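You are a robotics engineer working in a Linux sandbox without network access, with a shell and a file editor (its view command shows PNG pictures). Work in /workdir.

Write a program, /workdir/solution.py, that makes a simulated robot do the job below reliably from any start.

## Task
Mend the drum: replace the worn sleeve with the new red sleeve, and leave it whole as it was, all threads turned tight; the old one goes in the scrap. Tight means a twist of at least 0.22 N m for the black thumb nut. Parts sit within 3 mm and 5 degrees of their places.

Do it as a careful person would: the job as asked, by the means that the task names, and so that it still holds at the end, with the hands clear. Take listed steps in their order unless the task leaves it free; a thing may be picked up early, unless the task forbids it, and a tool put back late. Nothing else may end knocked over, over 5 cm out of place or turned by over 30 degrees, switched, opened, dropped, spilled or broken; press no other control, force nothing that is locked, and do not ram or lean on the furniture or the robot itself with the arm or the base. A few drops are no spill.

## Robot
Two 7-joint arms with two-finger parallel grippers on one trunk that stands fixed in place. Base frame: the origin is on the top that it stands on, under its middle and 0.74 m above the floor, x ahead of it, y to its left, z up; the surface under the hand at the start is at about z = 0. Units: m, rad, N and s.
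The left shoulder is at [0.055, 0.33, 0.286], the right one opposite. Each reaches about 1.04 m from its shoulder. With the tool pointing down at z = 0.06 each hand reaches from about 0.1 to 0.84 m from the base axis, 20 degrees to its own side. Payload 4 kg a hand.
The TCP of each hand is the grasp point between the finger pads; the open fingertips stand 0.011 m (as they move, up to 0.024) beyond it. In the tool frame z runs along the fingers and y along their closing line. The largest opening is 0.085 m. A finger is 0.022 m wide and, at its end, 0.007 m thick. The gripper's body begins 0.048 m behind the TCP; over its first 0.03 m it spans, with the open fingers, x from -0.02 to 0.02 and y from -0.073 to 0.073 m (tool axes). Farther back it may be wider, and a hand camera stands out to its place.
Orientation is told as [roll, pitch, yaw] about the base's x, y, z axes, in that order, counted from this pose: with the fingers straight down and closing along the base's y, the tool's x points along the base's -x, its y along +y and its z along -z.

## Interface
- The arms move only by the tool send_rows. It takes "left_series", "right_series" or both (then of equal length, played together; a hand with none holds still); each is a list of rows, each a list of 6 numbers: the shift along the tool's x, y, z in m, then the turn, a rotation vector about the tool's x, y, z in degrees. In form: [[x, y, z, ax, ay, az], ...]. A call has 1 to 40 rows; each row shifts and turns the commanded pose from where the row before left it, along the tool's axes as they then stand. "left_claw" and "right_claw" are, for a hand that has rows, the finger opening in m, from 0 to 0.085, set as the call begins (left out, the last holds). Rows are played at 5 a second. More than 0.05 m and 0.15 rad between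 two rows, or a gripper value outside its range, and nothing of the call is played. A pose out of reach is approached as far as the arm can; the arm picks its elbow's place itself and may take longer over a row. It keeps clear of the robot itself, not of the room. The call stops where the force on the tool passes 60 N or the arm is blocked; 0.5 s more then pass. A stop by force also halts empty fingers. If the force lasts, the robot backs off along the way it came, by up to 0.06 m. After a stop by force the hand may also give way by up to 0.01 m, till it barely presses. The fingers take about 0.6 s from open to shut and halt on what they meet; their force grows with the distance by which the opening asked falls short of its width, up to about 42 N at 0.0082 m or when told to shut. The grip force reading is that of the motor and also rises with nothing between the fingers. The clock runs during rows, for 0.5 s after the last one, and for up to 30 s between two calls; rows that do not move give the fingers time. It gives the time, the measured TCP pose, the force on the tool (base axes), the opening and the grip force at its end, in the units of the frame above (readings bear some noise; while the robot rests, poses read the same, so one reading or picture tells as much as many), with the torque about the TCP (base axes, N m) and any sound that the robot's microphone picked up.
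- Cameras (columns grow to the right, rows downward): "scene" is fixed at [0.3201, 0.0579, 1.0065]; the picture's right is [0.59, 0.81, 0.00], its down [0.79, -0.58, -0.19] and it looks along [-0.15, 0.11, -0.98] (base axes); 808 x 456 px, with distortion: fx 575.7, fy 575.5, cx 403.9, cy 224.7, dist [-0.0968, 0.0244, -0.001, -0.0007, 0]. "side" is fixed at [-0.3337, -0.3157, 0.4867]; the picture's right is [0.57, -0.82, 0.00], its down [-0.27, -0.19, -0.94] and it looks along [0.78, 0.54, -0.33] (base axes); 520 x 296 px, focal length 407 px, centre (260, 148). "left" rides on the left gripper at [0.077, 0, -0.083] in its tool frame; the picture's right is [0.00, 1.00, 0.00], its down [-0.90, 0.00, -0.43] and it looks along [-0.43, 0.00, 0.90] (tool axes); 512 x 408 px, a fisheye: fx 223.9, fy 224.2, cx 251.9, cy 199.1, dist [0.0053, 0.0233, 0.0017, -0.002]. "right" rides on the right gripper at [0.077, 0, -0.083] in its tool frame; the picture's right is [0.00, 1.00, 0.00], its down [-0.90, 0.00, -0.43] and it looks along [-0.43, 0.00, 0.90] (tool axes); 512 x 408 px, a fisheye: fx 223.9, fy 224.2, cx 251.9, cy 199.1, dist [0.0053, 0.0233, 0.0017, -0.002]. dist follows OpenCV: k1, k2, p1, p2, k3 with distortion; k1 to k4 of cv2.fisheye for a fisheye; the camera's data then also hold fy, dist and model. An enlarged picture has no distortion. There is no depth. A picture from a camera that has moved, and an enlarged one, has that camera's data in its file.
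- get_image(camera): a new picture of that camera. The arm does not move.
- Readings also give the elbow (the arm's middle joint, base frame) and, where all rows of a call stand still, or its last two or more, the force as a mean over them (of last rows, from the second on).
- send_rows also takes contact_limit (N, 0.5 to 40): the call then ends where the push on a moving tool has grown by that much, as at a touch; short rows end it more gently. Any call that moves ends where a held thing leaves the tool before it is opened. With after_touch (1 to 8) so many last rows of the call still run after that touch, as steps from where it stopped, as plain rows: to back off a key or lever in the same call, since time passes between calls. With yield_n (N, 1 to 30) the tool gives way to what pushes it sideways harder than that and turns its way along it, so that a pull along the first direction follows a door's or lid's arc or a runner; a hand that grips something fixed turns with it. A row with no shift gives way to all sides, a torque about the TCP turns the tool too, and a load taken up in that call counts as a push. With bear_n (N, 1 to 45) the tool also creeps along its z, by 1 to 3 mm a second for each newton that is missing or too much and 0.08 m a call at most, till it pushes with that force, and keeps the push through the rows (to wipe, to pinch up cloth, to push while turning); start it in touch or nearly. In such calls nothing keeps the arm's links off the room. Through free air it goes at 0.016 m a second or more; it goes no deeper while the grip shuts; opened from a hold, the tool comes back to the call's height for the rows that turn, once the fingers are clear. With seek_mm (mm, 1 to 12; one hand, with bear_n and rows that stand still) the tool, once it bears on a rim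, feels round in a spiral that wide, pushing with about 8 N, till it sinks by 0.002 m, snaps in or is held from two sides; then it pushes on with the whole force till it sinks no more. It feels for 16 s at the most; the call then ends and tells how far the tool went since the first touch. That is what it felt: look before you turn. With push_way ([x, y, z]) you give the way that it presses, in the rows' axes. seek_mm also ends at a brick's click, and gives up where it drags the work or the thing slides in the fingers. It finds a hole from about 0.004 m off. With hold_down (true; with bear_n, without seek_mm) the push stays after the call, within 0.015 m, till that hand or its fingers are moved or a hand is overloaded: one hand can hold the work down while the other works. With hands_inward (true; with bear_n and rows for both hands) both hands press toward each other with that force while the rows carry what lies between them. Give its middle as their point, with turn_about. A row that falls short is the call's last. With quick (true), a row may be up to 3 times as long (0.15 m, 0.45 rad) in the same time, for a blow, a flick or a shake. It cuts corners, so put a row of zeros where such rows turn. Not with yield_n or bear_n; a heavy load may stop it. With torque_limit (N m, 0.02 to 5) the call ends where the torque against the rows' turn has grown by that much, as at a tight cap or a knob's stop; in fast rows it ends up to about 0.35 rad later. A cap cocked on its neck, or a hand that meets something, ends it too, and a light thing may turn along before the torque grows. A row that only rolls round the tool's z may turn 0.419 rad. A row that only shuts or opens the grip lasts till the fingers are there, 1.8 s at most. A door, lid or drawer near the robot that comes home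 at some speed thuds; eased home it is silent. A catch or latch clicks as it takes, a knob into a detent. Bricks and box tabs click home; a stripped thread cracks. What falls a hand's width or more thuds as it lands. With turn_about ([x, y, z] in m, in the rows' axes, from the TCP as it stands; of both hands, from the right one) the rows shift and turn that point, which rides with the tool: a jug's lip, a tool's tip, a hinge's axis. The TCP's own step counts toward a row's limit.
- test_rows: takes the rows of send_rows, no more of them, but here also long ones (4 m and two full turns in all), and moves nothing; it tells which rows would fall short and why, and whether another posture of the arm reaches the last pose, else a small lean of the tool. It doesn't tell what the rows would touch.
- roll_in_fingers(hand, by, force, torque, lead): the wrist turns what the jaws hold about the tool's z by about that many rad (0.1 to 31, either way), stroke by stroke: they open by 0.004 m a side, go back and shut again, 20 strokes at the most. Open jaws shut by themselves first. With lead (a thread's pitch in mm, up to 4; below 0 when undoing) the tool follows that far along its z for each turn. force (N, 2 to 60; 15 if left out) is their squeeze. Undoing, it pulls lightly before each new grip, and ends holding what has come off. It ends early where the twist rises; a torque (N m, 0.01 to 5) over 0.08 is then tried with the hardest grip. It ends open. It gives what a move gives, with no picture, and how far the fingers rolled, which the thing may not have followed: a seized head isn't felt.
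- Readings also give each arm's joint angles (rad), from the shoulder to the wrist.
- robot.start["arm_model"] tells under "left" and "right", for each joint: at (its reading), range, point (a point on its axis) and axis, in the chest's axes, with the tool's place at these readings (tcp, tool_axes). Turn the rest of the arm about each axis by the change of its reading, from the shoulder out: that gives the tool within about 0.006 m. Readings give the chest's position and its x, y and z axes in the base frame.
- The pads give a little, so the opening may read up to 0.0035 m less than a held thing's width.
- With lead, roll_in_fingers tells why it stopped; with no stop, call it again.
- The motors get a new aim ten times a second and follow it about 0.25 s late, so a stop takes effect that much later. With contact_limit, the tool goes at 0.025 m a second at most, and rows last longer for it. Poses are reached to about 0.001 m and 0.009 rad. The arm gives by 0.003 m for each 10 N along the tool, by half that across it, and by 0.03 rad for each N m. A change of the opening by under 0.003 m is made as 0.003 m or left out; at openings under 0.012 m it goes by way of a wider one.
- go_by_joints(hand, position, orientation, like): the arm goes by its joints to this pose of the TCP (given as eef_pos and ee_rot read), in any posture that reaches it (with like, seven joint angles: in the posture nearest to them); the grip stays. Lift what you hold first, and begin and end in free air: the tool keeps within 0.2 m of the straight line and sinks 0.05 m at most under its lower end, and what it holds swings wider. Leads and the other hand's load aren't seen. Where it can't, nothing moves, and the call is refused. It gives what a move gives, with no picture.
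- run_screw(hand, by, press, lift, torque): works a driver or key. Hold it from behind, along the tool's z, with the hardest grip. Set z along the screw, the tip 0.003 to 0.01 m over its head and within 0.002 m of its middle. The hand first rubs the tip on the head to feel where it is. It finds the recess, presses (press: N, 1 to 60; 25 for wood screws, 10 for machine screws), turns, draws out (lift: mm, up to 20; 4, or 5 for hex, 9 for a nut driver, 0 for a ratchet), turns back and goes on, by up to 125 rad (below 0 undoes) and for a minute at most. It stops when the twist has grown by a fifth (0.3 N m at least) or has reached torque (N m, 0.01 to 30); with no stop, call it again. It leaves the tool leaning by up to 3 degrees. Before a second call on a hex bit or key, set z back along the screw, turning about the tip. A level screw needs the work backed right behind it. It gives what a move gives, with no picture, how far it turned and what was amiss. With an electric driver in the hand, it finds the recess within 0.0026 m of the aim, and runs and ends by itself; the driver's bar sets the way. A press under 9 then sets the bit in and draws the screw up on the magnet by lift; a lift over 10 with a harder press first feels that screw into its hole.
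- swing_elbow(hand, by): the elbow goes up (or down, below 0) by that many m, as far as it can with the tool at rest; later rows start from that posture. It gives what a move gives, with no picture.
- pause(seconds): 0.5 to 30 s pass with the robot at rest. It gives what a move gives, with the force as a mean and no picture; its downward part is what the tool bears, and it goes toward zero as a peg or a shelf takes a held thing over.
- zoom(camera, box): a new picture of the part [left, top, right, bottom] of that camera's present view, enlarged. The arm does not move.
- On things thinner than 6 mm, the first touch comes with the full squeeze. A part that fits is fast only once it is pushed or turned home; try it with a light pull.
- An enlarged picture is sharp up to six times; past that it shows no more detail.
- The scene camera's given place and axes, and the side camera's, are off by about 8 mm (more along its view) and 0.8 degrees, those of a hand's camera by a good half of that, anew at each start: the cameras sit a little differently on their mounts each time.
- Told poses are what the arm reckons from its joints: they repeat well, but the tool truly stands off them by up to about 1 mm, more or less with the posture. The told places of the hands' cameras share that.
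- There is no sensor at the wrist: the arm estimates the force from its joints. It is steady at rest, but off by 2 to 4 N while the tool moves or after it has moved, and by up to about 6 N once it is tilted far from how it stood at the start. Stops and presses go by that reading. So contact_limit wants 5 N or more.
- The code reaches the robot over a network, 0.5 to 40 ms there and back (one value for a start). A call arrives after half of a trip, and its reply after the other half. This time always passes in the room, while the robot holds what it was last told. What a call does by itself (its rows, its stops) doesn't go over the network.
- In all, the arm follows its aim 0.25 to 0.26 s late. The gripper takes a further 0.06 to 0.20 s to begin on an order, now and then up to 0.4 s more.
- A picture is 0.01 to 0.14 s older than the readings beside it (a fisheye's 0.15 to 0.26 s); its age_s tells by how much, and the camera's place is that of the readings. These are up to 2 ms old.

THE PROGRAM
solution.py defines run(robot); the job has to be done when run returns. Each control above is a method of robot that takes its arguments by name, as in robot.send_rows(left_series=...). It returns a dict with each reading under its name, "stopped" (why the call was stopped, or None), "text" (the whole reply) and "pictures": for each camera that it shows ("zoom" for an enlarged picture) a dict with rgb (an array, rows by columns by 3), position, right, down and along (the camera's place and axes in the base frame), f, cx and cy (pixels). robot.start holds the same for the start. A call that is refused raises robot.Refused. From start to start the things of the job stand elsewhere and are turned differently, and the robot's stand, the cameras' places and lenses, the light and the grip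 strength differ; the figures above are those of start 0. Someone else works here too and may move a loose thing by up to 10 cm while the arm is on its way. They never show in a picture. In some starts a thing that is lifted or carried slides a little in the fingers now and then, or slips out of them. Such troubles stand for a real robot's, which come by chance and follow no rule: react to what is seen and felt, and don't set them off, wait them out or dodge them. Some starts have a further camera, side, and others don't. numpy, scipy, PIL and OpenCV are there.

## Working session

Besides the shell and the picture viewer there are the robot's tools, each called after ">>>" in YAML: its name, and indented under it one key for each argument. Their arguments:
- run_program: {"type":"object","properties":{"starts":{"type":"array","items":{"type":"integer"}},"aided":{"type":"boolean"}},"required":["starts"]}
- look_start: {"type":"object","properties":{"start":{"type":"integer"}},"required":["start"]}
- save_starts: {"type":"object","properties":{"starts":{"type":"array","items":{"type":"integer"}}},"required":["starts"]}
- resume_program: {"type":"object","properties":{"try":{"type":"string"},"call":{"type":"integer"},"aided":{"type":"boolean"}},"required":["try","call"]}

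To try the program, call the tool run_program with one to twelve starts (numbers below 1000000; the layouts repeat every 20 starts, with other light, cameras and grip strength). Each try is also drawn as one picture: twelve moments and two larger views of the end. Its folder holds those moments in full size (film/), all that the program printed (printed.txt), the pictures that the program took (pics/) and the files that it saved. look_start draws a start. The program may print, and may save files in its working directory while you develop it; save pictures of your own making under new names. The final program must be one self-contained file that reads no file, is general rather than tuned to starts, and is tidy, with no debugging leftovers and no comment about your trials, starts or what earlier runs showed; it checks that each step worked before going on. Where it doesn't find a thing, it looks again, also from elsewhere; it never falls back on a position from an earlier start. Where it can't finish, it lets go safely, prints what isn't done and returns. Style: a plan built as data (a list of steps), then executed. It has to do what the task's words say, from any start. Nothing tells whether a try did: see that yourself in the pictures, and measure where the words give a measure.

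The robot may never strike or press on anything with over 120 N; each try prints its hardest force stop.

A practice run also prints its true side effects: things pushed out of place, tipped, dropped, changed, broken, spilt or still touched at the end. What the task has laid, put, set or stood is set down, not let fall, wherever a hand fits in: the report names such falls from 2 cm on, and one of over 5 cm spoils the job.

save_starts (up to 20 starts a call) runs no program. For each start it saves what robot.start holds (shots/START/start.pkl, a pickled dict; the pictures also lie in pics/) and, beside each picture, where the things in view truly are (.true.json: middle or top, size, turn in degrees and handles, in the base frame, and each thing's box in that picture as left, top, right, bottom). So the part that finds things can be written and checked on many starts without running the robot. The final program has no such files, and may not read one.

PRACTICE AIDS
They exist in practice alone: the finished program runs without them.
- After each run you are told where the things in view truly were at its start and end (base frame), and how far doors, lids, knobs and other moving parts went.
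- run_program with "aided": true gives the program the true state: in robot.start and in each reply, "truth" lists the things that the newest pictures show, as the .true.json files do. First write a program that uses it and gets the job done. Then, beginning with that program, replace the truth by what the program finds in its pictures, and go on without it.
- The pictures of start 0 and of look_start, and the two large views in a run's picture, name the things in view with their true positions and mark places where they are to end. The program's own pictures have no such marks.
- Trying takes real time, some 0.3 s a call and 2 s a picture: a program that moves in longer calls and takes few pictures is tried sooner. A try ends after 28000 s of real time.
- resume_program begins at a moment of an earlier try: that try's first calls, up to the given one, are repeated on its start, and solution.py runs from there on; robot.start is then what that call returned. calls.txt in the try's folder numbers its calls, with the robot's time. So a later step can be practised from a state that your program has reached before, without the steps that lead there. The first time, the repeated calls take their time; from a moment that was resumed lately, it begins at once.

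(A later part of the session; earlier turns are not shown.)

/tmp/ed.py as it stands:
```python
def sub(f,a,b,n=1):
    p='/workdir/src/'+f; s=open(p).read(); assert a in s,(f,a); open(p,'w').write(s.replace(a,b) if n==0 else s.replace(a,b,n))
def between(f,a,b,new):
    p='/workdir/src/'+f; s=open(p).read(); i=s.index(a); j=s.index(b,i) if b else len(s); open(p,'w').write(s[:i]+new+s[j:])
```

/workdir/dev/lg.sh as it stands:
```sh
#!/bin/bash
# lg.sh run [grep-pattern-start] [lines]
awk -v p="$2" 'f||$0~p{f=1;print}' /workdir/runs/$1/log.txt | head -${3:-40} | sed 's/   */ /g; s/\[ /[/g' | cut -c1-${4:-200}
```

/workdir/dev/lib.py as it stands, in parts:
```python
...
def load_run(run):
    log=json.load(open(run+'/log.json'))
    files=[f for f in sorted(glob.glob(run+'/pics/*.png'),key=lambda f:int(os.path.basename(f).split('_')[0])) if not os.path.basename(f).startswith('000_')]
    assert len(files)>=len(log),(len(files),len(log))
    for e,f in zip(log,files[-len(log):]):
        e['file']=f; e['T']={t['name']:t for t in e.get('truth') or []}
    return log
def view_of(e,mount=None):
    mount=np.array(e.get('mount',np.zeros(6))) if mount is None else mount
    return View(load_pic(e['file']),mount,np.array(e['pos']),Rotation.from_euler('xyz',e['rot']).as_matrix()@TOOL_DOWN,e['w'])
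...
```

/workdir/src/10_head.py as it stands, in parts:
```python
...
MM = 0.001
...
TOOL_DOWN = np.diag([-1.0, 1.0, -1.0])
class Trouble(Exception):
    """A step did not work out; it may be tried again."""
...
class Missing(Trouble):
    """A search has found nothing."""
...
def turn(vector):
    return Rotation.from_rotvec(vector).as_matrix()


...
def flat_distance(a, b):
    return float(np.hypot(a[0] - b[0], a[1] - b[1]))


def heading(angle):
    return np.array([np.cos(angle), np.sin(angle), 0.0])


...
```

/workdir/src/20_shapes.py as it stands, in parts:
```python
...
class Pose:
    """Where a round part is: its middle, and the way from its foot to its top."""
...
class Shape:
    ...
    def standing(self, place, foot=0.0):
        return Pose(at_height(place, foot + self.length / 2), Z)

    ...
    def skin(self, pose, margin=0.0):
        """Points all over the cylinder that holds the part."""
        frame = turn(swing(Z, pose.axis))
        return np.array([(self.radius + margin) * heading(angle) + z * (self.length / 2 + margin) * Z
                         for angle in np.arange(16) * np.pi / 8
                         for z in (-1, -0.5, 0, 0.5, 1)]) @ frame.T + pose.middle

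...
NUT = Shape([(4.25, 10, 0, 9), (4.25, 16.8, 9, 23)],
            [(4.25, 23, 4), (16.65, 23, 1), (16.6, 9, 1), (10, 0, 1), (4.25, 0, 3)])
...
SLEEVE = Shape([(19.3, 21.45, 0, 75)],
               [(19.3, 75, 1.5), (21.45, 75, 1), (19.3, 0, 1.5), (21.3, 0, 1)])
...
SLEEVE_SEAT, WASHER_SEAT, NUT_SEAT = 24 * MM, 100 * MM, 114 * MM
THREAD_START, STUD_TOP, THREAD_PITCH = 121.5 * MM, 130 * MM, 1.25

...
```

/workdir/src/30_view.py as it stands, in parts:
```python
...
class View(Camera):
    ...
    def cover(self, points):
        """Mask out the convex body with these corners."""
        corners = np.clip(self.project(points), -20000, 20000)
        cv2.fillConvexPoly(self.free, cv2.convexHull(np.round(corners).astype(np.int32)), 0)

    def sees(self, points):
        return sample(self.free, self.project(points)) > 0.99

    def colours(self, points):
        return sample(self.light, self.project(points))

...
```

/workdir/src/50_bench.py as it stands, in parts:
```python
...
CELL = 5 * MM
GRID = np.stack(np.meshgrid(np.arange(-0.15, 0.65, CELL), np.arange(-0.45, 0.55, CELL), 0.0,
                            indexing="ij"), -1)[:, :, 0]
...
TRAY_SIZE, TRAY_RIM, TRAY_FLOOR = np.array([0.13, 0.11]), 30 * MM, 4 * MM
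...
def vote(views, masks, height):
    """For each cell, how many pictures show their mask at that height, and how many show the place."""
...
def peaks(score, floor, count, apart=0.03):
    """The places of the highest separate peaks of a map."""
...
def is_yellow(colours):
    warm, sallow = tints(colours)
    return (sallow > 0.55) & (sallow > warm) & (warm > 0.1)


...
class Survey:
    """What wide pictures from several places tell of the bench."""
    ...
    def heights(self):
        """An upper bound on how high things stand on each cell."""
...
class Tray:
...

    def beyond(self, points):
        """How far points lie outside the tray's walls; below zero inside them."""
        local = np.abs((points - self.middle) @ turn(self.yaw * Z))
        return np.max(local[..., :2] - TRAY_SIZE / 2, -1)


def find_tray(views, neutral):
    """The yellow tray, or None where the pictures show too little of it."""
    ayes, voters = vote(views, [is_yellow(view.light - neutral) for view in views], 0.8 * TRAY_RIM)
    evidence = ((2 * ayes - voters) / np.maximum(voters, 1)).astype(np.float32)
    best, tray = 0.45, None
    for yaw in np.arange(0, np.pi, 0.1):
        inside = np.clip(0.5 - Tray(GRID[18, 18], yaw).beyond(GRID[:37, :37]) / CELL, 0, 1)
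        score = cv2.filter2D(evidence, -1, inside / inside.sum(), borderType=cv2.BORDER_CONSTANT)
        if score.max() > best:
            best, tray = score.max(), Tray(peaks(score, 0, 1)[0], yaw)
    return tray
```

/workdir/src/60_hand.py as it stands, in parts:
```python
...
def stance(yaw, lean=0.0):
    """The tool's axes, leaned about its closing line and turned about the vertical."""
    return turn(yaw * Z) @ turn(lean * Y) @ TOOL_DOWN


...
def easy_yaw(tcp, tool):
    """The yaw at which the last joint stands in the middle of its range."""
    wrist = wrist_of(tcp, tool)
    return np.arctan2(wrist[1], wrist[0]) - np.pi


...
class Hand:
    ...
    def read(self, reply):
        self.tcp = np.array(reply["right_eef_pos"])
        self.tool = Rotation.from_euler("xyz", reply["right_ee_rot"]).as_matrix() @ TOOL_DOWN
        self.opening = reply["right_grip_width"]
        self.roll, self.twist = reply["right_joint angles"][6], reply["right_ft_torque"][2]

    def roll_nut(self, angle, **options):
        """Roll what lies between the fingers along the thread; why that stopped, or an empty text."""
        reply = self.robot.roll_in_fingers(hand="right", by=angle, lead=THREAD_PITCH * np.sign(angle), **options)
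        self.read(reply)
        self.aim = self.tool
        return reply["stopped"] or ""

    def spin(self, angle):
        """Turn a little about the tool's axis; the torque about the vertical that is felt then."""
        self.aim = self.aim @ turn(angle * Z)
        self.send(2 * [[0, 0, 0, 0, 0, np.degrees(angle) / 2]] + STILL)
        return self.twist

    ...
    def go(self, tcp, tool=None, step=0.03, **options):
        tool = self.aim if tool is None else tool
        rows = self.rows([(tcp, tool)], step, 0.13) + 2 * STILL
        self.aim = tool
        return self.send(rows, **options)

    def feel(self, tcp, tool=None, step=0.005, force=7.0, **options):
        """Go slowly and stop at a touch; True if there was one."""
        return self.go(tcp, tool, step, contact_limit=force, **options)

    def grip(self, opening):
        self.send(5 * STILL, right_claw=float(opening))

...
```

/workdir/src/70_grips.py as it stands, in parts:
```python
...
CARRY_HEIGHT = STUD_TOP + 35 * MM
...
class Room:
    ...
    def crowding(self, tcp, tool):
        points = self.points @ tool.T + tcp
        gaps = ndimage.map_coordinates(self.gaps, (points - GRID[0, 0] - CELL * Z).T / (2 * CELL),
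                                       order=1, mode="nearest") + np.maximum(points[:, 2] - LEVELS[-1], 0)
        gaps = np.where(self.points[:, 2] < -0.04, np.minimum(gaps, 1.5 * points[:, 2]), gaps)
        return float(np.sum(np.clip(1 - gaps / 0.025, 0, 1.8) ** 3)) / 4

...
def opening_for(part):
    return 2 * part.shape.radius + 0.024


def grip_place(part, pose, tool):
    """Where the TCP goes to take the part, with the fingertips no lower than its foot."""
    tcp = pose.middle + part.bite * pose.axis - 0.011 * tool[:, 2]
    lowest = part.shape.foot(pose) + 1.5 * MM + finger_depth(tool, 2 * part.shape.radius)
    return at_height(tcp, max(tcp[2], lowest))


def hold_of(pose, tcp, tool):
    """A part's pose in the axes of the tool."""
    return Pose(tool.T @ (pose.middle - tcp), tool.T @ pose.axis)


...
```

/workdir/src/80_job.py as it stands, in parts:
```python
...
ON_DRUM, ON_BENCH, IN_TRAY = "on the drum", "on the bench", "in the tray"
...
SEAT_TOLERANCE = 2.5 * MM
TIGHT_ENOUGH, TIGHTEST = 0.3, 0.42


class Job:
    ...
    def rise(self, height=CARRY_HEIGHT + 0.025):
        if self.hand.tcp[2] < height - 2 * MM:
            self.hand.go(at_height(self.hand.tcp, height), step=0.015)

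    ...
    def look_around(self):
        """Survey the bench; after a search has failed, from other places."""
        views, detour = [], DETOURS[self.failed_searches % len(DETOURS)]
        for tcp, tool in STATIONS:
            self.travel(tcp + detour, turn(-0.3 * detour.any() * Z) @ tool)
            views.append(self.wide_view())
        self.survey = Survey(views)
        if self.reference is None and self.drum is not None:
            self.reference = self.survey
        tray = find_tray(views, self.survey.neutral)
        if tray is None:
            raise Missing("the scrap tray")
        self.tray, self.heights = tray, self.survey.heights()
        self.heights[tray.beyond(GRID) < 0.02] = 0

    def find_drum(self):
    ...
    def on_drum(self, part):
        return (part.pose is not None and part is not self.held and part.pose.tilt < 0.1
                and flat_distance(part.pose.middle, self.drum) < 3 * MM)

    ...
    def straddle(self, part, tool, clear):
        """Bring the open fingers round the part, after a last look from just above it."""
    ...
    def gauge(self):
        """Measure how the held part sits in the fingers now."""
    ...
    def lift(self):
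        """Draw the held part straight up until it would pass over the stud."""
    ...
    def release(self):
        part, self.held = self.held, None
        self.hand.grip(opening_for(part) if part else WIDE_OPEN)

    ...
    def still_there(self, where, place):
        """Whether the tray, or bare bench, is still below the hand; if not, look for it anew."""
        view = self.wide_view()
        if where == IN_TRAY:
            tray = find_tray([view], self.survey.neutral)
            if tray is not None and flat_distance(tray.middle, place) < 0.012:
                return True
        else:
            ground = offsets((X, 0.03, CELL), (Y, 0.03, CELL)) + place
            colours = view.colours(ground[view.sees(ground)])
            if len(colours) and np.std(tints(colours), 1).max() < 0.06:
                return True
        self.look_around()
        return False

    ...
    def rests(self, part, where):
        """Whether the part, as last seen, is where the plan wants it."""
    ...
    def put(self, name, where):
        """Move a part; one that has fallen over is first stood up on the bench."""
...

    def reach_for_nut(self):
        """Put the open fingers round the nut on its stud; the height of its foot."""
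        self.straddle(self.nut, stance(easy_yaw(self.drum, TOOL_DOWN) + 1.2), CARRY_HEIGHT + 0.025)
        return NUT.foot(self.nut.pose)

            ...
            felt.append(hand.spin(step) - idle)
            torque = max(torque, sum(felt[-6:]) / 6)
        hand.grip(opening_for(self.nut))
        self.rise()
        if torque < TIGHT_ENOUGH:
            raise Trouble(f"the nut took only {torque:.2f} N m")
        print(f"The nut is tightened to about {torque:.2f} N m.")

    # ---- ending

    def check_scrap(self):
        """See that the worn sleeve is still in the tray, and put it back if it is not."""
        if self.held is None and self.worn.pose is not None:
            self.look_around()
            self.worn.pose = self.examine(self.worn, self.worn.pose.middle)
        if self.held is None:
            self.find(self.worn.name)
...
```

```bash
cd /workdir; python - <<'E'
exec(open('/workdir/dev/ed.py').read())
between('50_bench.py','''    def beyond(self, points):''',None,'''    def beyond(self, points):
        """How far points lie outside the tray's walls; below zero inside them."""
        local = np.abs((points - self.middle) @ turn(self.yaw * Z))
        return np.max(local[..., :2] - TRAY_SIZE / 2, -1)

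    def agrees(self, view, neutral):
        """Whether a picture, as far as it shows the place, shows the tray where it is thought to be."""
        points = GRID[self.beyond(GRID) < 0.03] + 0.8 * TRAY_RIM * Z
        points = points[view.sees(points)]
        yellow, beyond = is_yellow(view.colours(points) - neutral), self.beyond(points)
        inside, outside = yellow[beyond < -0.012], yellow[beyond > 0.012]
        return len(inside) > 40 and inside.mean() > 0.9 and outside.sum() < 0.05 * len(outside)


def yellow_patches(view, neutral):
    """The yellow patches of a picture, with whatever stands in them filled in."""
    yellow = ndimage.binary_opening(is_yellow(view.light - neutral)).astype(np.uint8)
    for contour in cv2.findContours(yellow, cv2.RETR_EXTERNAL, cv2.CHAIN_APPROX_SIMPLE)[0]:
        cv2.fillConvexPoly(yellow, cv2.convexHull(contour), 1)
    return yellow


def find_tray(views, neutral):
    """The yellow tray, or None where the pictures show too little of it."""
    ayes, voters = vote(views, [yellow_patches(view, neutral) for view in views], 0.8 * TRAY_RIM)
    evidence = ((2 * ayes - voters) / np.maximum(voters, 1)).astype(np.float32)
    best, tray = 0.45, None
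    for yaw in np.arange(0, np.pi, 0.1):
        inside = np.clip(0.5 - Tray(GRID[18, 18], yaw).beyond(GRID[:37, :37]) / CELL, 0, 1)
        score = cv2.filter2D(evidence, -1, inside / inside.sum(), borderType=cv2.BORDER_CONSTANT)
        if score.max() > best:
            best, tray = score.max(), Tray(peaks(score, 0, 1)[0], yaw)
    return tray
''')
sub('80_job.py','''        tray = find_tray(views, self.survey.neutral)
        if tray is None:
            raise Missing("the scrap tray")
        self.tray, self.heights = tray, self.survey.heights()
        self.heights[tray.beyond(GRID) < 0.02] = 0
''','''        self.tray = find_tray(views, self.survey.neutral) or self.tray
        if self.tray is None:
            raise Missing("the scrap tray")
        self.heights = self.survey.heights()
        self.heights[self.tray.beyond(GRID) < 0.02] = 0
''')
sub('80_job.py','''            tray = find_tray([view], self.survey.neutral)
            if tray is not None and flat_distance(tray.middle, place) < 0.012:
                return True
''','''            if self.tray.agrees(view, self.survey.neutral):
                return True
''')
between('60_hand.py','    def roll_nut(','    def spin(','')
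between('80_job.py','    def reach_for_nut(','    # ---- ending','''    def nut_grip(self, foot):
        """Where the TCP goes to turn the nut when its foot is at this height."""
        foot = np.clip(foot, NUT_SEAT, THREAD_START)
        return grip_place(self.nut, NUT.standing(self.drum, foot), TOOL_DOWN)

    def stroke(self):
        """The hand's axes at both ends of the stroke round the nut that has most room, in the way of tightening."""
        room, tcp = self.room(self.nut, self.drum), self.nut_grip(NUT_SEAT)
        rolls = np.linspace(2.3, -2.3, 24)
        tools = [stance(easy_yaw(tcp, TOOL_DOWN) + roll) for roll in rolls]
        costs = [room.crowding(tcp, tool) + 0.01 * roll ** 2 for tool, roll in zip(tools, rolls)]
        count = round(STROKE / (rolls[0] - rolls[1]))
        first = int(np.argmin(np.convolve(costs, np.ones(count + 1), "valid")))
        return tools[first], tools[first + count]

    def reach_for_nut(self, tool):
        """Put the open fingers round the nut on its stud; the height of its foot."""
        self.straddle(self.nut, tool, CARRY_HEIGHT + 0.025)
        return NUT.foot(self.nut.pose)

    def turn_nut(self, foot, goal, **options):
        """Turn the nut stroke by stroke for as long as it takes from one height to the other, or till it is stiff."""
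        hand, way = self.hand, 1 if goal < foot else -1
        first, last = self.stroke()[::way]
        for _ in range(int(abs(goal - foot) / STROKE_LEAD) + 1):
            hand.go(self.nut_grip(foot), first)
            hand.grip(0.0)
            foot -= way * STROKE_LEAD
            stiff = hand.go(self.nut_grip(foot), last, **options)
            hand.grip(2 * NUT.radius + 0.012)
            self.nut.pose = NUT.standing(self.drum, np.clip(foot, NUT_SEAT, THREAD_START))
            if stiff:
                return

    def unscrew(self):
        """Undo the nut until a light pull lifts it, and take it off."""
        hand, nut = self.hand, self.nut
        if not self.on_drum(nut):
            return
        for _ in range(3):
            foot = min(self.reach_for_nut(self.stroke()[1]), THREAD_START)
            self.turn_nut(foot, THREAD_START + 1 * MM)
            hand.grip(0.0)
            hold = hold_of(nut.pose, hand.tcp, hand.tool)
            if not hand.feel(hand.tcp + 6 * MM * Z, step=1 * MM):
                self.held, self.hold = nut, hold
                self.gauge()
                self.lift()
                return
            self.release()
        raise Trouble("the nut does not come off its thread")

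    def run_down(self):
        """Screw the nut down its stud until it meets the washer."""
        if not self.rests(self.nut, ON_DRUM):
            self.put("nut", ON_DRUM)
        tool = self.stroke()[0]
        foot = self.reach_for_nut(tool)
        for _ in range(3):
            self.turn_nut(max(foot, NUT_SEAT), NUT_SEAT - 3 * MM, torque_limit=0.25)
            foot = self.reach_for_nut(tool)
            if foot < NUT_SEAT + SEAT_TOLERANCE:
                return
        self.unscrew()
        raise Trouble("the nut does not run down its thread")

    def tighten(self):
        """Turn the nut on in small steps with the hardest grip, and measure the torque as a mean over several."""
        hand, step, felt, torque = self.hand, np.radians(2), [], 0.0
        if flat_distance(hand.tcp, self.drum) > 2 * MM or hand.tcp[2] > NUT_SEAT + 0.035:
            self.turn_nut(self.reach_for_nut(self.stroke()[0]), NUT_SEAT - 3 * MM, torque_limit=0.25)
        hand.go(self.nut_grip(NUT_SEAT), self.stroke()[0])
        idle = np.mean([hand.spin(step) for _ in range(8)])
        hand.grip(0.0)
        while len(felt) < 32 and torque < TIGHTEST:
            felt.append(hand.spin(step) - idle)
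            torque = max(torque, sum(felt[-6:]) / 6)
        hand.grip(opening_for(self.nut))
        self.rise()
        if torque < TIGHT_ENOUGH:
            raise Trouble(f"the nut took only {torque:.2f} N m")
        print(f"The nut is tightened to about {torque:.2f} N m.")

''')
sub('80_job.py','TIGHT_ENOUGH, TIGHTEST = 0.3, 0.42\n','''TIGHT_ENOUGH, TIGHTEST = 0.26, 0.42
STROKE = 3.0
STROKE_LEAD = THREAD_PITCH * STROKE / (2 * np.pi)
''')
sub('20_shapes.py','130 * MM, 1.25','130 * MM, 1.25 * MM')
E
python - <<'E'
import sys; sys.path.insert(0,'/workdir/dev')
from lib import *
log=load_run('/workdir/runs/015_start1')
for a in (13,57,63,69):
    vs=[view_of(e) for e in log[a:a+6]]; s=Survey(vs); t=find_tray(vs,s.neutral); print(t)
log=load_run('/workdir/runs/015_start5')
for a in (13,45,114,120,132):
    vs=[view_of(e) for e in log[a:a+6]]; s=Survey(vs); t=find_tray(vs,s.neutral); print(t)
vs=[view_of(e) for e in log[13:19]]; s=Survey(vs); t=find_tray(vs,s.neutral)
for i in (44,52,60,68,76,85):
    v=view_of(log[i]); e=log[i-1]; v.cover(SLEEVE.skin(Pose(np.array(e['middle']),np.array(e['axis'])),4*MM))
    print(i,t.agrees(v,s.neutral),[int(Tray(t.middle+0.025*heading(a),t.yaw).agrees(v,s.neutral)) for a in np.arange(8)*np.pi/4])
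E
./mk.sh dev/debug.py
```

```text
Tray(middle=array([0.38, 0.3 , 0.  ]), yaw=np.float64(1.5))
Tray(middle=array([0.38, 0.3 , 0.  ]), yaw=np.float64(1.6))
Tray(middle=array([0.38, 0.3 , 0.  ]), yaw=np.float64(1.5))
Tray(middle=array([0.38, 0.3 , 0.  ]), yaw=np.float64(1.6))
Tray(middle=array([0.39, 0.34, 0.  ]), yaw=np.float64(1.9000000000000001))
Tray(middle=array([0.38, 0.34, 0.  ]), yaw=np.float64(1.9000000000000001))
Tray(middle=array([0.38, 0.34, 0.  ]), yaw=np.float64(1.9000000000000001))
Tray(middle=array([0.38, 0.34, 0.  ]), yaw=np.float64(1.9000000000000001))
Tray(middle=array([0.39, 0.34, 0.  ]), yaw=np.float64(1.9000000000000001))
44 True [0, 0, 0, 0, 0, 0, 0, 0]
52 True [0, 0, 0, 0, 0, 0, 0, 0]
60 True [0, 0, 0, 0, 0, 0, 0, 0]
68 True [0, 0, 0, 0, 0, 0, 0, 0]
76 True [0, 0, 0, 0, 0, 0, 0, 0]
85 True [0, 0, 0, 0, 0, 0, 0, 0]
1477 solution.py
```

>>> run_program:
  starts: [11,13,1,17]
  aided: true

```text
start 11: the program ran to its end; ended at 1045 s after 435 calls; force stops 0; side effects: none; picture: runs/017_start11/film.png
truly, at the start (base frame, m): red sleeve middle [0.222, -0.141, 0.038], turned 99.0 degrees; clamp washer middle [0.202, -0.046, 0.107], turned -135.0 degrees; black thumb nut middle [0.202, -0.046, 0.125], turned -135.0 degrees; worn sleeve middle [0.202, -0.046, 0.062], turned -135.0 degrees; scrap top [0.257, 0.12, 0.004], turned -103.0 degrees; leaflet middle [0.362, -0.216, 0.133], turned -134.0 degrees; scrap tray middle [0.257, 0.12, 0.015], turned -103.0 degrees; wide green sleeve middle [0.074, -0.23, 0.038], turned 45.0 degrees
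truly, at the end (base frame, m): red sleeve middle [0.201, -0.045, 0.062], turned 100.0 degrees; clamp washer middle [0.202, -0.046, 0.107], turned -45.0 degrees; black thumb nut middle [0.202, -0.046, 0.126], turned 96.0 degrees; worn sleeve middle [0.256, 0.121, 0.042], turned -134.0 degrees; scrap top [0.257, 0.12, 0.004], turned -103.0 degrees; scrap tray middle [0.257, 0.12, 0.015], turned -103.0 degrees; leaflet middle [0.362, -0.216, 0.133], turned -134.0 degrees; wide green sleeve middle [0.074, -0.23, 0.038], turned 45.0 degrees
put the nut on its stud: the nut is no longer where it was
screw the nut down: stopped in row 20 (right hand): the torque grew by the amount asked; the commanded pose is now the measured one
screw the nut down: stopped in row 21 (right hand): the torque grew by the amount asked; the commanded pose is now the measured one
screw the nut down: stopped in row 3 (right hand): the torque grew by the amount asked; the commanded pose is now the measured one
screw the nut down: stopped in row 6 (right hand): the torque grew by the amount asked; the commanded pose is now the measured one
screw the nut down: stopped in row 11 (right hand): the torque grew by the amount asked; the commanded pose is now the measured one
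screw the nut down: stopped in row 7 (right hand): the torque grew by the amount asked; the commanded pose is now the measured one
let go safely: stopped in row 5 (right hand): the held thing left the tool; the commanded pose is now the measured one
Not done: screw the nut down; tighten the nut; check the scrap; take the hand away
t 1044.6 pics 85

start 13: the program ran to its end; ended at 1129 s after 468 calls; force stops 0; side effects: none; picture: runs/017_start13/film.png
truly, at the start (base frame, m): red sleeve middle [0.054, -0.112, 0.038], turned -42.0 degrees; clamp washer middle [0.202, -0.046, 0.107], turned -135.0 degrees; black thumb nut middle [0.202, -0.046, 0.125], turned -135.0 degrees; worn sleeve middle [0.202, -0.046, 0.062], turned -135.0 degrees; scrap top [0.251, 0.153, 0.004], turned -160.0 degrees; leaflet middle [0.36, -0.134, 0.133], turned -143.0 degrees; scrap tray middle [0.251, 0.153, 0.015], turned -160.0 degrees
truly, at the end (base frame, m): red sleeve middle [0.201, -0.046, 0.062], turned 3.0 degrees; clamp washer middle [0.202, -0.046, 0.107], turned -165.0 degrees; black thumb nut middle [0.202, -0.046, 0.125], turned 127.0 degrees; worn sleeve middle [0.251, 0.151, 0.042], turned -135.0 degrees; scrap top [0.251, 0.153, 0.004], turned -160.0 degrees; leaflet middle [0.36, -0.134, 0.133], turned -143.0 degrees; scrap tray middle [0.251, 0.153, 0.015], turned -160.0 degrees; wide green sleeve middle [0.074, -0.23, 0.038], turned 45.0 degrees
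undo the nut: the nut does not come off its thread
screw the nut down: stopped in row 3 (right hand): the torque grew by the amount asked; the commanded pose is now the measured one
screw the nut down: stopped in row 8 (right hand): the torque grew by the amount asked; the commanded pose is now the measured one
screw the nut down: stopped in row 3 (right hand): the torque grew by the amount asked; the commanded pose is now the measured one
screw the nut down: stopped in row 2 (right hand): the torque grew by the amount asked; the commanded pose is now the measured one
screw the nut down: stopped in row 2 (right hand): the torque grew by the amount asked; the commanded pose is now the measured one
screw the nut down: something is in the way of the fingers at the nut
Not done: screw the nut down; tighten the nut; check the scrap; take the hand away
t 1129.2 pics 84

start 1: the program ran to its end; ended at 1037 s after 445 calls; force stops 0; side effects: none; picture: runs/017_start1/film.png
truly, at the start (base frame, m): red sleeve middle [0.306, -0.016, 0.038], turned -146.0 degrees; clamp washer middle [0.325, 0.11, 0.107], turned -90.0 degrees; black thumb nut middle [0.325, 0.11, 0.125], turned -90.0 degrees; worn sleeve middle [0.325, 0.11, 0.062], turned -90.0 degrees; scrap top [0.379, 0.298, 0.004], turned -91.0 degrees; scrap tray middle [0.379, 0.298, 0.015], turned -91.0 degrees; wide green sleeve middle [0.365, -0.11, 0.038], turned 90.0 degrees; leaflet middle [0.566, 0.143, 0.133], turned -87.0 degrees
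truly, at the end (base frame, m): red sleeve middle [0.325, 0.11, 0.062], turned -142.0 degrees; clamp washer middle [0.325, 0.111, 0.107], turned -92.0 degrees; black thumb nut middle [0.325, 0.11, 0.125], turned 118.0 degrees; worn sleeve middle [0.38, 0.296, 0.042], turned -90.0 degrees; scrap top [0.379, 0.298, 0.004], turned -91.0 degrees; wide green sleeve middle [0.365, -0.11, 0.038], turned 90.0 degrees; domed knob middle [0.295, -0.27, 0.016], turned 90.0 degrees
set the nut aside: stopped in row 25 (right hand): the held thing left the tool; the commanded pose is now the measured one
screw the nut down: stopped in row 17 (right hand): the torque grew by the amount asked; the commanded pose is now the measured one
screw the nut down: stopped in row 25 (right hand): the torque grew by the amount asked; the commanded pose is now the measured one
screw the nut down: stopped in row 25 (right hand): the torque grew by the amount asked; the commanded pose is now the measured one
screw the nut down: stopped in row 3 (right hand): the torque grew by the amount asked; the commanded pose is now the measured one
screw the nut down: stopped in row 3 (right hand): the torque grew by the amount asked; the commanded pose is now the measured one
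screw the nut down: stopped in row 3 (right hand): the torque grew by the amount asked; the commanded pose is now the measured one
let go safely: stopped in row 6 (right hand): the held thing left the tool; the commanded pose is now the measured one
Not done: screw the nut down; tighten the nut; check the scrap; take the hand away
t 1036.6 pics 96

start 17: the program ran to its end; ended at 875 s after 379 calls; force stops 2, the hardest at 66 N; side effects: none; picture: runs/017_start17/film.png
truly, at the start (base frame, m): red sleeve middle [0.09, -0.064, 0.038], turned -152.0 degrees; clamp washer middle [0.202, -0.046, 0.107], turned -135.0 degrees; black thumb nut middle [0.202, -0.046, 0.125], turned -135.0 degrees; worn sleeve middle [0.202, -0.046, 0.062], turned -135.0 degrees; scrap top [0.332, 0.115, 0.004], turned -126.0 degrees; leaflet middle [0.351, -0.199, 0.133], turned -132.0 degrees; scrap tray middle [0.332, 0.115, 0.015], turned -126.0 degrees
truly, at the end (base frame, m): red sleeve middle [0.202, -0.045, 0.062], turned -138.0 degrees; clamp washer middle [0.202, -0.046, 0.107], turned -146.0 degrees; black thumb nut middle [0.202, -0.046, 0.125], turned -96.0 degrees; worn sleeve middle [0.335, 0.117, 0.042], turned -135.0 degrees; scrap top [0.332, 0.115, 0.004], turned -126.0 degrees; leaflet middle [0.351, -0.199, 0.133], turned -132.0 degrees; scrap tray middle [0.332, 0.115, 0.015], turned -126.0 degrees; wide green sleeve middle [0.074, -0.23, 0.038], turned 45.0 degrees
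screw the nut down: stopped in row 16 (right hand): the torque grew by the amount asked; the commanded pose is now the measured one
screw the nut down: stopped in row 3 (right hand): the torque grew by the amount asked; the commanded pose is now the measured one
screw the nut down: stopped in row 2 (right hand): the torque grew by the amount asked; the commanded pose is now the measured one
screw the nut down: stopped in row 2 (right hand): the torque grew by the amount asked; the commanded pose is now the measured one
screw the nut down: stopped in row 2 (right hand): the torque grew by the amount asked; the commanded pose is now the measured one
screw the nut down: stopped in row 2 (right hand): the torque grew by the amount asked; the commanded pose is now the measured one
let go safely: stopped in row 4 (right hand): the force on the tool passed its limit at 66 N (the readings are from after the stop); the commanded pose is now the measured one
let go safely: stopped in row 4 (right hand): the force on the tool passed its limit at 60 N (the readings are from after the stop); the commanded pose is now the measured one
let go safely: stopped in row 4 (right hand): the held thing left the tool; the commanded pose is now the measured one
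Not done: screw the nut down; tighten the nut; check the scrap; take the hand away
t 874.7 pics 74
```

```bash
cd /workdir; dev/lg.sh 017_start13 "== undo" 400 170 | awk '/== set the nut/{exit} {print}' | grep -E "glance|limit|TROUBLE|send 2[0-9].*g [1-9]|gauge" | head -50; echo; dev/lg.sh 017_start11 "== put the nut on" 60 170 | grep -v " send " | head -14
```

```text
 74.0 #49 send 3 pos [201.2 -46.3 185.3] F [-1.2 -0.2 0.5] Tz 0.07 w 58.5 g 0 el 0.68 limit=10 _claw=0.0576 
 74.0 glance nut pic 23 q 0.87 world [200.7 -47. 126.2] tilt 0.2 true [202. -46. 125.] 0
 75.6 #51 send 5 pos [200. -47.1 172.5] F [-1.4 0.3 1.9] Tz 0.09 w 58.1 g 0 el 0.68 limit=7 
 77.9 #52 send 9 pos [201.3 -46.8 141.2] F [-1.6 -0.4 0.3] Tz 0.14 w 58.1 g 0 el 0.67 limit=7 
 87.8 #56 send 26 pos [203.3 -46.5 141.9] F [3.6 -2.1 -0.6] Tz 0.06 w 32.9 g 28 el 0.69 
 103.2 #60 send 26 pos [205.2 -46.8 142.2] F [6.3 -4.3 2.6] Tz 0.08 w 33.7 g 29 el 0.69 
 118.6 #64 send 26 pos [207.2 -47.2 142. ] F [12.6 -5.6 -5.8] Tz 0.13 w 34.0 g 29 el 0.69 
 133.9 #68 send 26 pos [208.9 -47.2 146.7] F [14.9 -12.2 8. ] Tz 0.06 w 32.9 g 29 el 0.69 
 149.3 #72 send 26 pos [208.6 -47.1 141.5] F [15.3 -9.5 -4.7] Tz 0.11 w 32.9 g 29 el 0.69 
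 164.9 #76 send 26 pos [206.4 -46.9 145.8] F [11.5 -9.4 -0.2] Tz 0.16 w 32.9 g 27 el 0.69 
 180.4 #80 send 26 pos [207.9 -47.2 146.9] F [13.6 -12.9 1.9] Tz 0.12 w 33.3 g 29 el 0.69 
 195.8 #84 send 26 pos [208.7 -47.1 146.4] F [15.8 -13.3 1.6] Tz 0.08 w 32.9 g 29 el 0.69 
 211.4 #88 send 26 pos [209.7 -47.4 146.4] F [18. -15. 2.5] Tz 0.28 w 32.9 g 29 el 0.69 
 219.4 #90 send 26 pos [191.6 -39.6 145.7] F [0.6 -3.4 0.2] Tz 0.03 w 45.9 g 1 el 0.68 
 227.1 #92 send 26 pos [209.2 -47.1 146.6] F [17.8 -16.1 -1.9] Tz 0.22 w 32.9 g 29 el 0.69 
 242.3 #96 send 26 pos [209.5 -47.4 148.4] F [16.6 -18.7 0.9] Tz 0.06 w 32.9 g 29 el 0.69 
 250.3 #98 send 26 pos [192.3 -39.7 148.1] F [1.7 -3.8 1.3] Tz 0.04 w 46.2 g 2 el 0.69 
 257.9 #100 send 26 pos [209.5 -47.3 148.2] F [17.4 -20.1 1.3] Tz 0.07 w 32.9 g 29 el 0.69 
 265.7 #102 send 26 pos [192.6 -39.7 148.4] F [2.1 -4.7 1.5] Tz 0.12 w 46.2 g 2 el 0.69 
 273.3 #104 send 26 pos [208.7 -47.1 148.7] F [14.8 -21.4 7.5] Tz 0.2 w 32.9 g 29 el 0.69 
 281.2 #106 send 26 pos [193.9 -39.2 148.1] F [2.2 -3.1 0. ] Tz 0.13 w 46.2 g 2 el 0.69 
 288.6 #108 send 26 pos [208.6 -46.9 148.1] F [15.9 -22.2 6.7] Tz 0.21 w 32.9 g 29 el 0.69 
 293.3 #111 send 9 pos [208.7 -47. 148.1] F [-1.4 -1.5 0.2] Tz 0.19 w 32.9 g 28 el 0.69 limit=7 TOUCH
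 301.0 #113 send 26 pos [200.5 -45.5 193.5] F [0. -0.4 -0.4] Tz -0.09 w 58.1 g 0 el 0.70 limit=10 _claw=0.0576 
 301.0 glance nut pic 24 q 0.86 world [200.9 -46.3 130.9] tilt 0.2 true [202. -46. 131.] 0
 302.8 #115 send 6 pos [201. -47. 176.6] F [-1. -0.3 1.3] Tz 0.14 w 58.1 g 0 el 0.70 limit=7 
 305.1 #116 send 9 pos [201.5 -46.8 146.5] F [-1.8 -1.1 1.3] Tz 0.13 w 58.1 g 0 el 0.69 limit=7 
 315.0 #120 send 26 pos [202.7 -46.2 147.1] F [1.9 -2.2 3.7] Tz 0.0 w 33.7 g 28 el 0.69 
 330.2 #124 send 26 pos [204.6 -46.7 147.1] F [6.8 -2.9 -5.6] Tz 0.04 w 34.0 g 29 el 0.69 
 345.8 #128 send 26 pos [205.4 -46.7 149. ] F [7.7 -5.4 2.2] Tz -0.05 w 33.3 g 28 el 0.69 
 361.3 #132 send 26 pos [206.2 -46.4 149.7] F [10.5 -3.2 0.8] Tz -0.11 w 33.3 g 29 el 0.69 
 376.5 #136 send 26 pos [205.9 -46.7 149. ] F [11.4 -1.6 -1.4] Tz 0.01 w 33.7 g 29 el 0.69 
 391.9 #140 send 26 pos [206.9 -46.8 149.5] F [12.8 -2.7 0.9] Tz -0.04 w 33.7 g 29 el 0.69 
 396.9 #143 send 9 pos [206.8 -47. 149.6] F [-0.6 -0.1 0.5] Tz 0.11 w 33.7 g 29 el 0.69 limit=7 TOUCH
 404.8 #145 send 26 pos [201.1 -46.4 192.7] F [-0.6 -1.3 0. ] Tz 0.05 w 58.5 g 0 el 0.70 limit=10 _claw=0.0576 
 404.8 glance nut pic 25 q 0.86 world [200.4 -46.2 133.4] tilt 0.3 true [201. -46. 133.] 0
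 406.4 #147 send 5 pos [200.5 -45.8 179. ] F [-0.8 -0.2 2.3] Tz 0.17 w 58.5 g 0 el 0.70 limit=7 
 408.7 #148 send 9 pos [200. -46.4 149.2] F [-0.7 0.5 0.7] Tz 0.15 w 58.5 g 0 el 0.69 limit=7 
 418.6 #152 send 26 pos [202.4 -46.1 148.8] F [3.3 -3.8 0.5] Tz 0.05 w 32.9 g 29 el 0.69 
 434.0 #156 send 26 pos [204.2 -46.7 148.7] F [6.8 -2.8 -0.2] Tz 0.12 w 33.7 g 29 el 0.69 
 439.1 #159 send 9 pos [204.2 -46.6 148.9] F [-0.8 -1.2 0. ] Tz 0.09 w 33.7 g 29 el 0.69 limit=7 TOUCH
 440.9 !! TROUBLE Trouble the nut does not come off its thread
 446.7 #161 send 26 pos [201.3 -46.3 195. ] F [-0.5 -1. 0.3] Tz 0.0 w 58.5 g 0 el 0.70 limit=10 _claw=0.0576 
 446.7 glance nut pic 26 q 0.86 world [200.6 -46.3 133.4] tilt 0.1 true [201. -46. 133.] 0
 448.5 #163 send 6 pos [200.1 -46. 179. ] F [-0.6 -1. 1. ] Tz 0.18 w 58.5 g 0 el 0.70 limit=7 
 450.9 #164 send 9 pos [201. -46.1 148.9] F [0. -0.3 1.7] Tz 0.06 w 58.5 g 0 el 0.69 limit=7 
 460.7 #168 send 26 pos [202.1 -46.4 148.8] F [4.8 -0.9 0.2] Tz 0.06 w 34.0 g 29 el 0.69 
 476.3 #172 send 26 pos [203.5 -46.3 148.8] F [4.5 -3.8 1.4] Tz 0.04 w 33.7 g 29 el 0.69 
 482.0 #175 send 9 pos [202.9 -46.5 151.2] F [3.1 -1.8 -0.5] Tz 0.05 w 33.7 g 28 el 0.69 limit=7 TOUCH
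 489.8 #177 send 26 pos [200.4 -46.1 193.9] F [-0.9 -1.2 -1.5] Tz 0.0 w 58.5 g 0 el 0.70 limit=10 _claw=0.0576 

 704.7 == put the nut on its stud
 706.2 grip nut cost 0.09 yaw -1.83 lean 0
 715.4 glance nut pic 63 q 0.18 NONE true [86. 9. 12.] 0
 715.4 !! TROUBLE Trouble the nut is no longer where it was
 745.0 examine nut pic 72 q 0.74 world [85. 9.3 11.8] tilt 0.1 true [86. 9. 12.] 0 [90. 20. 0.]
 745.0 grip nut cost 2.83 yaw -2.88 lean -25
 757.9 glance nut pic 73 q 0.85 world [84.7 9.1 11.6] tilt 0.1 true [86. 9. 12.] 0
 765.0 gauge nut pic 74 q 0.66 hold [2.1 -0.5 16.2] tilt -25.4 world [84.2 9.5 11.3] foot -0.4 true [86. 9. 12.] 2
 769.0 gauge nut pic 75 q 0.84 hold [1.6 -0.7 16.5] tilt -25.2 world [83.8 9. 176.9] foot 165.1 true [86. 9. 177.] 2
 771.6 gauge nut pic 76 q 0.83 hold [1.5 -1.1 16.9] tilt -25.2 world [199.9 -44.8 175.9] foot 164.4 true [202. -45. 177.] 0
 771.6 landing cost 0.39 yaw -2.88 lean -25 [200.8 -45.2 0. ]
 773.9 gauge nut pic 77 q 0.78 hold [1.4 -0.7 16.7] tilt -25.2 world [201.4 -45.3 148. ] foot 136.4 true [203. -46. 149.] 0
 781.0 gauge nut pic 78 q 0.87 hold [1.5 -0.7 16.9] tilt -25.2 world [199.5 -45.8 132.3] foot 120.8 true [202. -46. 133.] 0
 785.0 glance nut pic 79 q 0.87 world [200.4 -45.6 132.8] tilt 0.3 true [202. -46. 133.] 0
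```

```bash
cd /workdir; dev/lg.sh 017_start1 "== set the nut" 90 170 | grep -v " send " | head -14;  dev/lg.sh 017_start17 "== screw the nut" 90 170 | grep -E "glance|TROUBLE|e_limit|gauge|limit=0" | head -18
```

```text
 360.4 == set the nut aside
 363.0 gauge nut pic 27 q 0.90 hold [-0.7 -0.8 15.7] tilt -0.3 world [205.3 50.5 176.6] foot 165.0 true [206. 51. 177.] 0
 363.0 still_there on the bench True
 363.0 landing cost 0.00 yaw -0.52 lean -1 [205. 50. 0.]
 368.6 !! TROUBLE Slipped stopped in row 25 (right hand): the held thing left the tool; the commanded pose is now the measured one
 396.2 examine nut pic 37 q 0.73 world [271.5 13.3 10.8] tilt 179.2 true [273. 15. 12.] 180 [270. 15. 0.]
 396.2 grip nut cost 1.63 yaw -0.79 lean -38
 406.6 glance nut pic 38 q 0.84 world [272.9 13.3 10.9] tilt 179.3 true [273. 15. 12.] 180
 413.9 gauge nut pic 39 q 0.82 hold [3.5 -0.9 15.5] tilt 142.4 world [272.3 12.4 11.4] foot -0.3 true [272. 14. 12.] 180
 417.9 gauge nut pic 40 q 0.89 hold [3.7 -0.8 15.8] tilt 142.5 world [272.1 12.4 176.5] foot 164.8 true [272. 14. 177.] 180
 424.9 gauge nut pic 41 q 0.84 hold [3.5 0.2 15.3] tilt 142.1 world [204.7 168.9 183.5] foot 166.7 true [205. 169. 184.] 90
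 424.9 still_there on the bench True
 424.9 landing cost 13.73 yaw -2.88 lean 52 [205. 170. 0.]
 431.3 gauge nut pic 43 q 0.84 hold [3.6 0.2 15. ] tilt 142.0 world [204.9 168.6 55.6] foot 38.8 true [205. 169. 56.] 90
 600.9 glance nut pic 69 q 0.81 world [201.7 -46.6 133.1] tilt 0.1 true [202. -46. 133.] 0
 614.7 #287 send 26 pos [201.5 -46.1 148.3] F [0.4 -1.1 9. ] Tz -0.05 w 33.2 g 38 el 0.69 limit=0.25 
 632.5 #291 send 26 pos [201.6 -46.3 146.1] F [1.6 2. 1.5] Tz -0.12 w 33.2 g 38 el 0.69 limit=0.25 
 647.6 #295 send 26 pos [201.8 -46.2 147.8] F [2.9 -1.5 5. ] Tz -0.04 w 33.6 g 39 el 0.69 limit=0.25 
 662.9 #299 send 26 pos [201.3 -46.1 146.1] F [0.5 0.4 3.3] Tz -0.1 w 33.6 g 39 el 0.69 limit=0.25 
 678.1 #303 send 26 pos [201.2 -46.1 145.8] F [-0.8 0.3 0.5] Tz -0.09 w 33.2 g 38 el 0.69 limit=0.25 
 693.0 #307 send 26 pos [201.7 -46.3 145.7] F [3.5 -1.2 7.8] Tz -0.09 w 33.2 g 40 el 0.69 limit=0.25 
 711.3 #311 send 26 pos [201.6 -46.2 143.1] F [3.7 -0.7 2.8] Tz -0.17 w 33.6 g 39 el 0.69 limit=0.25 
 730.2 #315 send 26 pos [201.9 -46.5 145.3] F [2.5 -1.9 4.5] Tz -0.09 w 33.6 g 38 el 0.69 limit=0.25 
 745.8 #319 send 26 pos [201.8 -46.3 141.3] F [3.4 1.9 -2.4] Tz -0.02 w 32.8 g 38 el 0.69 limit=0.25 
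 761.4 #323 send 26 pos [201.9 -46.3 145.3] F [0.9 -2.2 12.6] Tz -0.05 w 33.2 g 39 el 0.69 limit=0.25 
 776.9 #327 send 26 pos [201.5 -46.2 138.7] F [2.8 1.3 -2.9] Tz -0.04 w 33.6 g 39 el 0.69 limit=0.25 
 793.6 #331 send 26 pos [201.7 -46.4 142.9] F [3.6 -0.5 4.6] Tz -0.1 w 33.6 g 38 el 0.69 limit=0.25 
 807.6 #335 send 26 pos [201.3 -46.3 141.7] F [0. 0.9 3.3] Tz -0.23 w 32.8 g 39 el 0.69 limit=0.25 stopped in row 16 (right hand): the torque grew by the amount asked; th
 807.6 !! TROUBLE Trouble stopped in row 16 (right hand): the torque grew by the amount asked; the commanded pose is now the measured one
 811.6 glance nut pic 70 q 0.79 world [201.7 -46.5 125.7] tilt 0.0 true [202. -46. 125.] 0
 821.0 #343 send 26 pos [201.8 -46. 141.7] F [1.4 0.7 2. ] Tz -0.27 w 33.6 g 39 el 0.68 limit=0.25 stopped in row 3 (right hand): the torque grew by the amount asked; the
 821.0 !! TROUBLE Trouble stopped in row 3 (right hand): the torque grew by the amount asked; the commanded pose is now the measured one
```

```bash
cd /workdir; dev/lg.sh 017_start13 "#53 " 22 130;  dev/lg.sh 017_start17 "#319 " 10 130
```

```text
 79.0 #53 send 3 pos [200.6 -47.2 142.1] F [-1.3 -0.3 -0.2] Tz 0.08 w 58.5 g 0 el 0.67 
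 80.2 #54 send 3 pos [200.4 -46.7 141.5] F [-1.3 -0.2 0. ] Tz 0.08 w 58.5 g 0 el 0.67 
 82.1 #55 send 5 pos [200.4 -46.7 141.5] F [-1.2 -0.3 0.3] Tz 0.08 w 32.9 g 29 el 0.67 _claw=0 
 87.8 #56 send 26 pos [203.3 -46.5 141.9] F [3.6 -2.1 -0.6] Tz 0.06 w 32.9 g 28 el 0.69 
 89.9 #57 send 5 pos [203.3 -46.4 141.9] F [-1.6 -0.8 -1.2] Tz 0.11 w 45.5 g 0 el 0.69 _claw=0.0456 
 95.6 #58 send 26 pos [198.3 -45.9 141.6] F [-0.5 -0.3 0.2] Tz 0.13 w 45.5 g 0 el 0.67 
 97.5 #59 send 5 pos [198.2 -46.3 141.7] F [-0.7 0.2 -0.1] Tz 0.05 w 33.7 g 28 el 0.67 _claw=0 
 103.2 #60 send 26 pos [205.2 -46.8 142.2] F [6.3 -4.3 2.6] Tz 0.08 w 33.7 g 29 el 0.69 
 105.3 #61 send 5 pos [205.2 -46.8 142.2] F [-2.1 -0.4 0.4] Tz 0.11 w 45.1 g 0 el 0.69 _claw=0.0456 
 111.0 #62 send 26 pos [196.1 -45.4 141.5] F [-0.9 -0.9 -1.1] Tz 0.05 w 45.1 g 0 el 0.67 
 112.9 #63 send 5 pos [196.2 -46.6 141.8] F [0.6 -3.9 0.3] Tz 0.02 w 34.0 g 28 el 0.67 _claw=0 
 118.6 #64 send 26 pos [207.2 -47.2 142. ] F [12.6 -5.6 -5.8] Tz 0.13 w 34.0 g 29 el 0.69 
 120.8 #65 send 5 pos [207.2 -47.2 142. ] F [-1.4 -1.1 -0.1] Tz 0.14 w 45.5 g 0 el 0.69 _claw=0.0456 
 126.5 #66 send 26 pos [193.9 -44.5 146. ] F [-1.2 -0.6 -0.4] Tz 0.17 w 45.5 g 0 el 0.68 
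 128.2 #67 send 5 pos [193.7 -46.5 146.5] F [-2.9 -4.6 2.3] Tz 0.08 w 33.7 g 28 el 0.68 _claw=0 
 133.9 #68 send 26 pos [208.9 -47.2 146.7] F [14.9 -12.2 8. ] Tz 0.06 w 32.9 g 29 el 0.69 
 136.0 #69 send 5 pos [209. -47.3 146.7] F [-0.7 -1.7 0.7] Tz 0.06 w 45.9 g 0 el 0.69 _claw=0.0456 
 141.7 #70 send 26 pos [193.6 -43.1 141. ] F [0.2 -1.1 0.9] Tz 0.09 w 45.9 g 0 el 0.68 
 143.6 #71 send 5 pos [193.5 -46.2 141.1] F [-0.6 -5.4 3.3] Tz 0.03 w 33.7 g 29 el 0.68 _claw=0 
 149.3 #72 send 26 pos [208.6 -47.1 141.5] F [15.3 -9.5 -4.7] Tz 0.11 w 32.9 g 29 el 0.69 
 151.6 #73 send 5 pos [208.6 -47.1 141.5] F [-2.7 -1.4 0.7] Tz 0.06 w 45.5 g 0 el 0.69 _claw=0.0456 
 157.3 #74 send 26 pos [193. -42.5 145.8] F [-0.2 -0.9 0.8] Tz 0.06 w 45.5 g 0 el 0.68 
 745.8 #319 send 26 pos [201.8 -46.3 141.3] F [3.4 1.9 -2.4] Tz -0.02 w 32.8 g 38 el 0.69 limit=0.25 
 748.0 #320 send 5 pos [201.8 -46.2 141.2] F [-0.5 -0.8 1.5] Tz -0.06 w 45.6 g 0 el 0.69 _claw=0.0456 
 753.7 #321 send 26 pos [201. -46.1 146.3] F [1. -0.1 1.6] Tz -0.13 w 45.6 g 0 el 0.68 
 755.6 #322 send 5 pos [201. -46. 146.4] F [1. 0. 2.] Tz -0.11 w 33.6 g 39 el 0.68 _claw=0 
 761.4 #323 send 26 pos [201.9 -46.3 145.3] F [0.9 -2.2 12.6] Tz -0.05 w 33.2 g 39 el 0.69 limit=0.25 
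 763.5 #324 send 5 pos [201.9 -46.3 145.3] F [1. -1.4 1.6] Tz -0.11 w 46.0 g 0 el 0.69 _claw=0.0456 
 769.2 #325 send 26 pos [201. -45.9 139.1] F [1.7 -1. -0.4] Tz -0.1 w 46.0 g 0 el 0.68 
 771.2 #326 send 5 pos [201. -46. 139.1] F [1.3 -1.2 -0.2] Tz -0.09 w 33.6 g 39 el 0.68 _claw=0 
 776.9 #327 send 26 pos [201.5 -46.2 138.7] F [2.8 1.3 -2.9] Tz -0.04 w 33.6 g 39 el 0.69 limit=0.25 
 779.0 #328 send 5 pos [201.6 -46.1 138.8] F [-0.6 0.2 1.7] Tz -0.05 w 45.1 g 0 el 0.69 _claw=0.0456 
```

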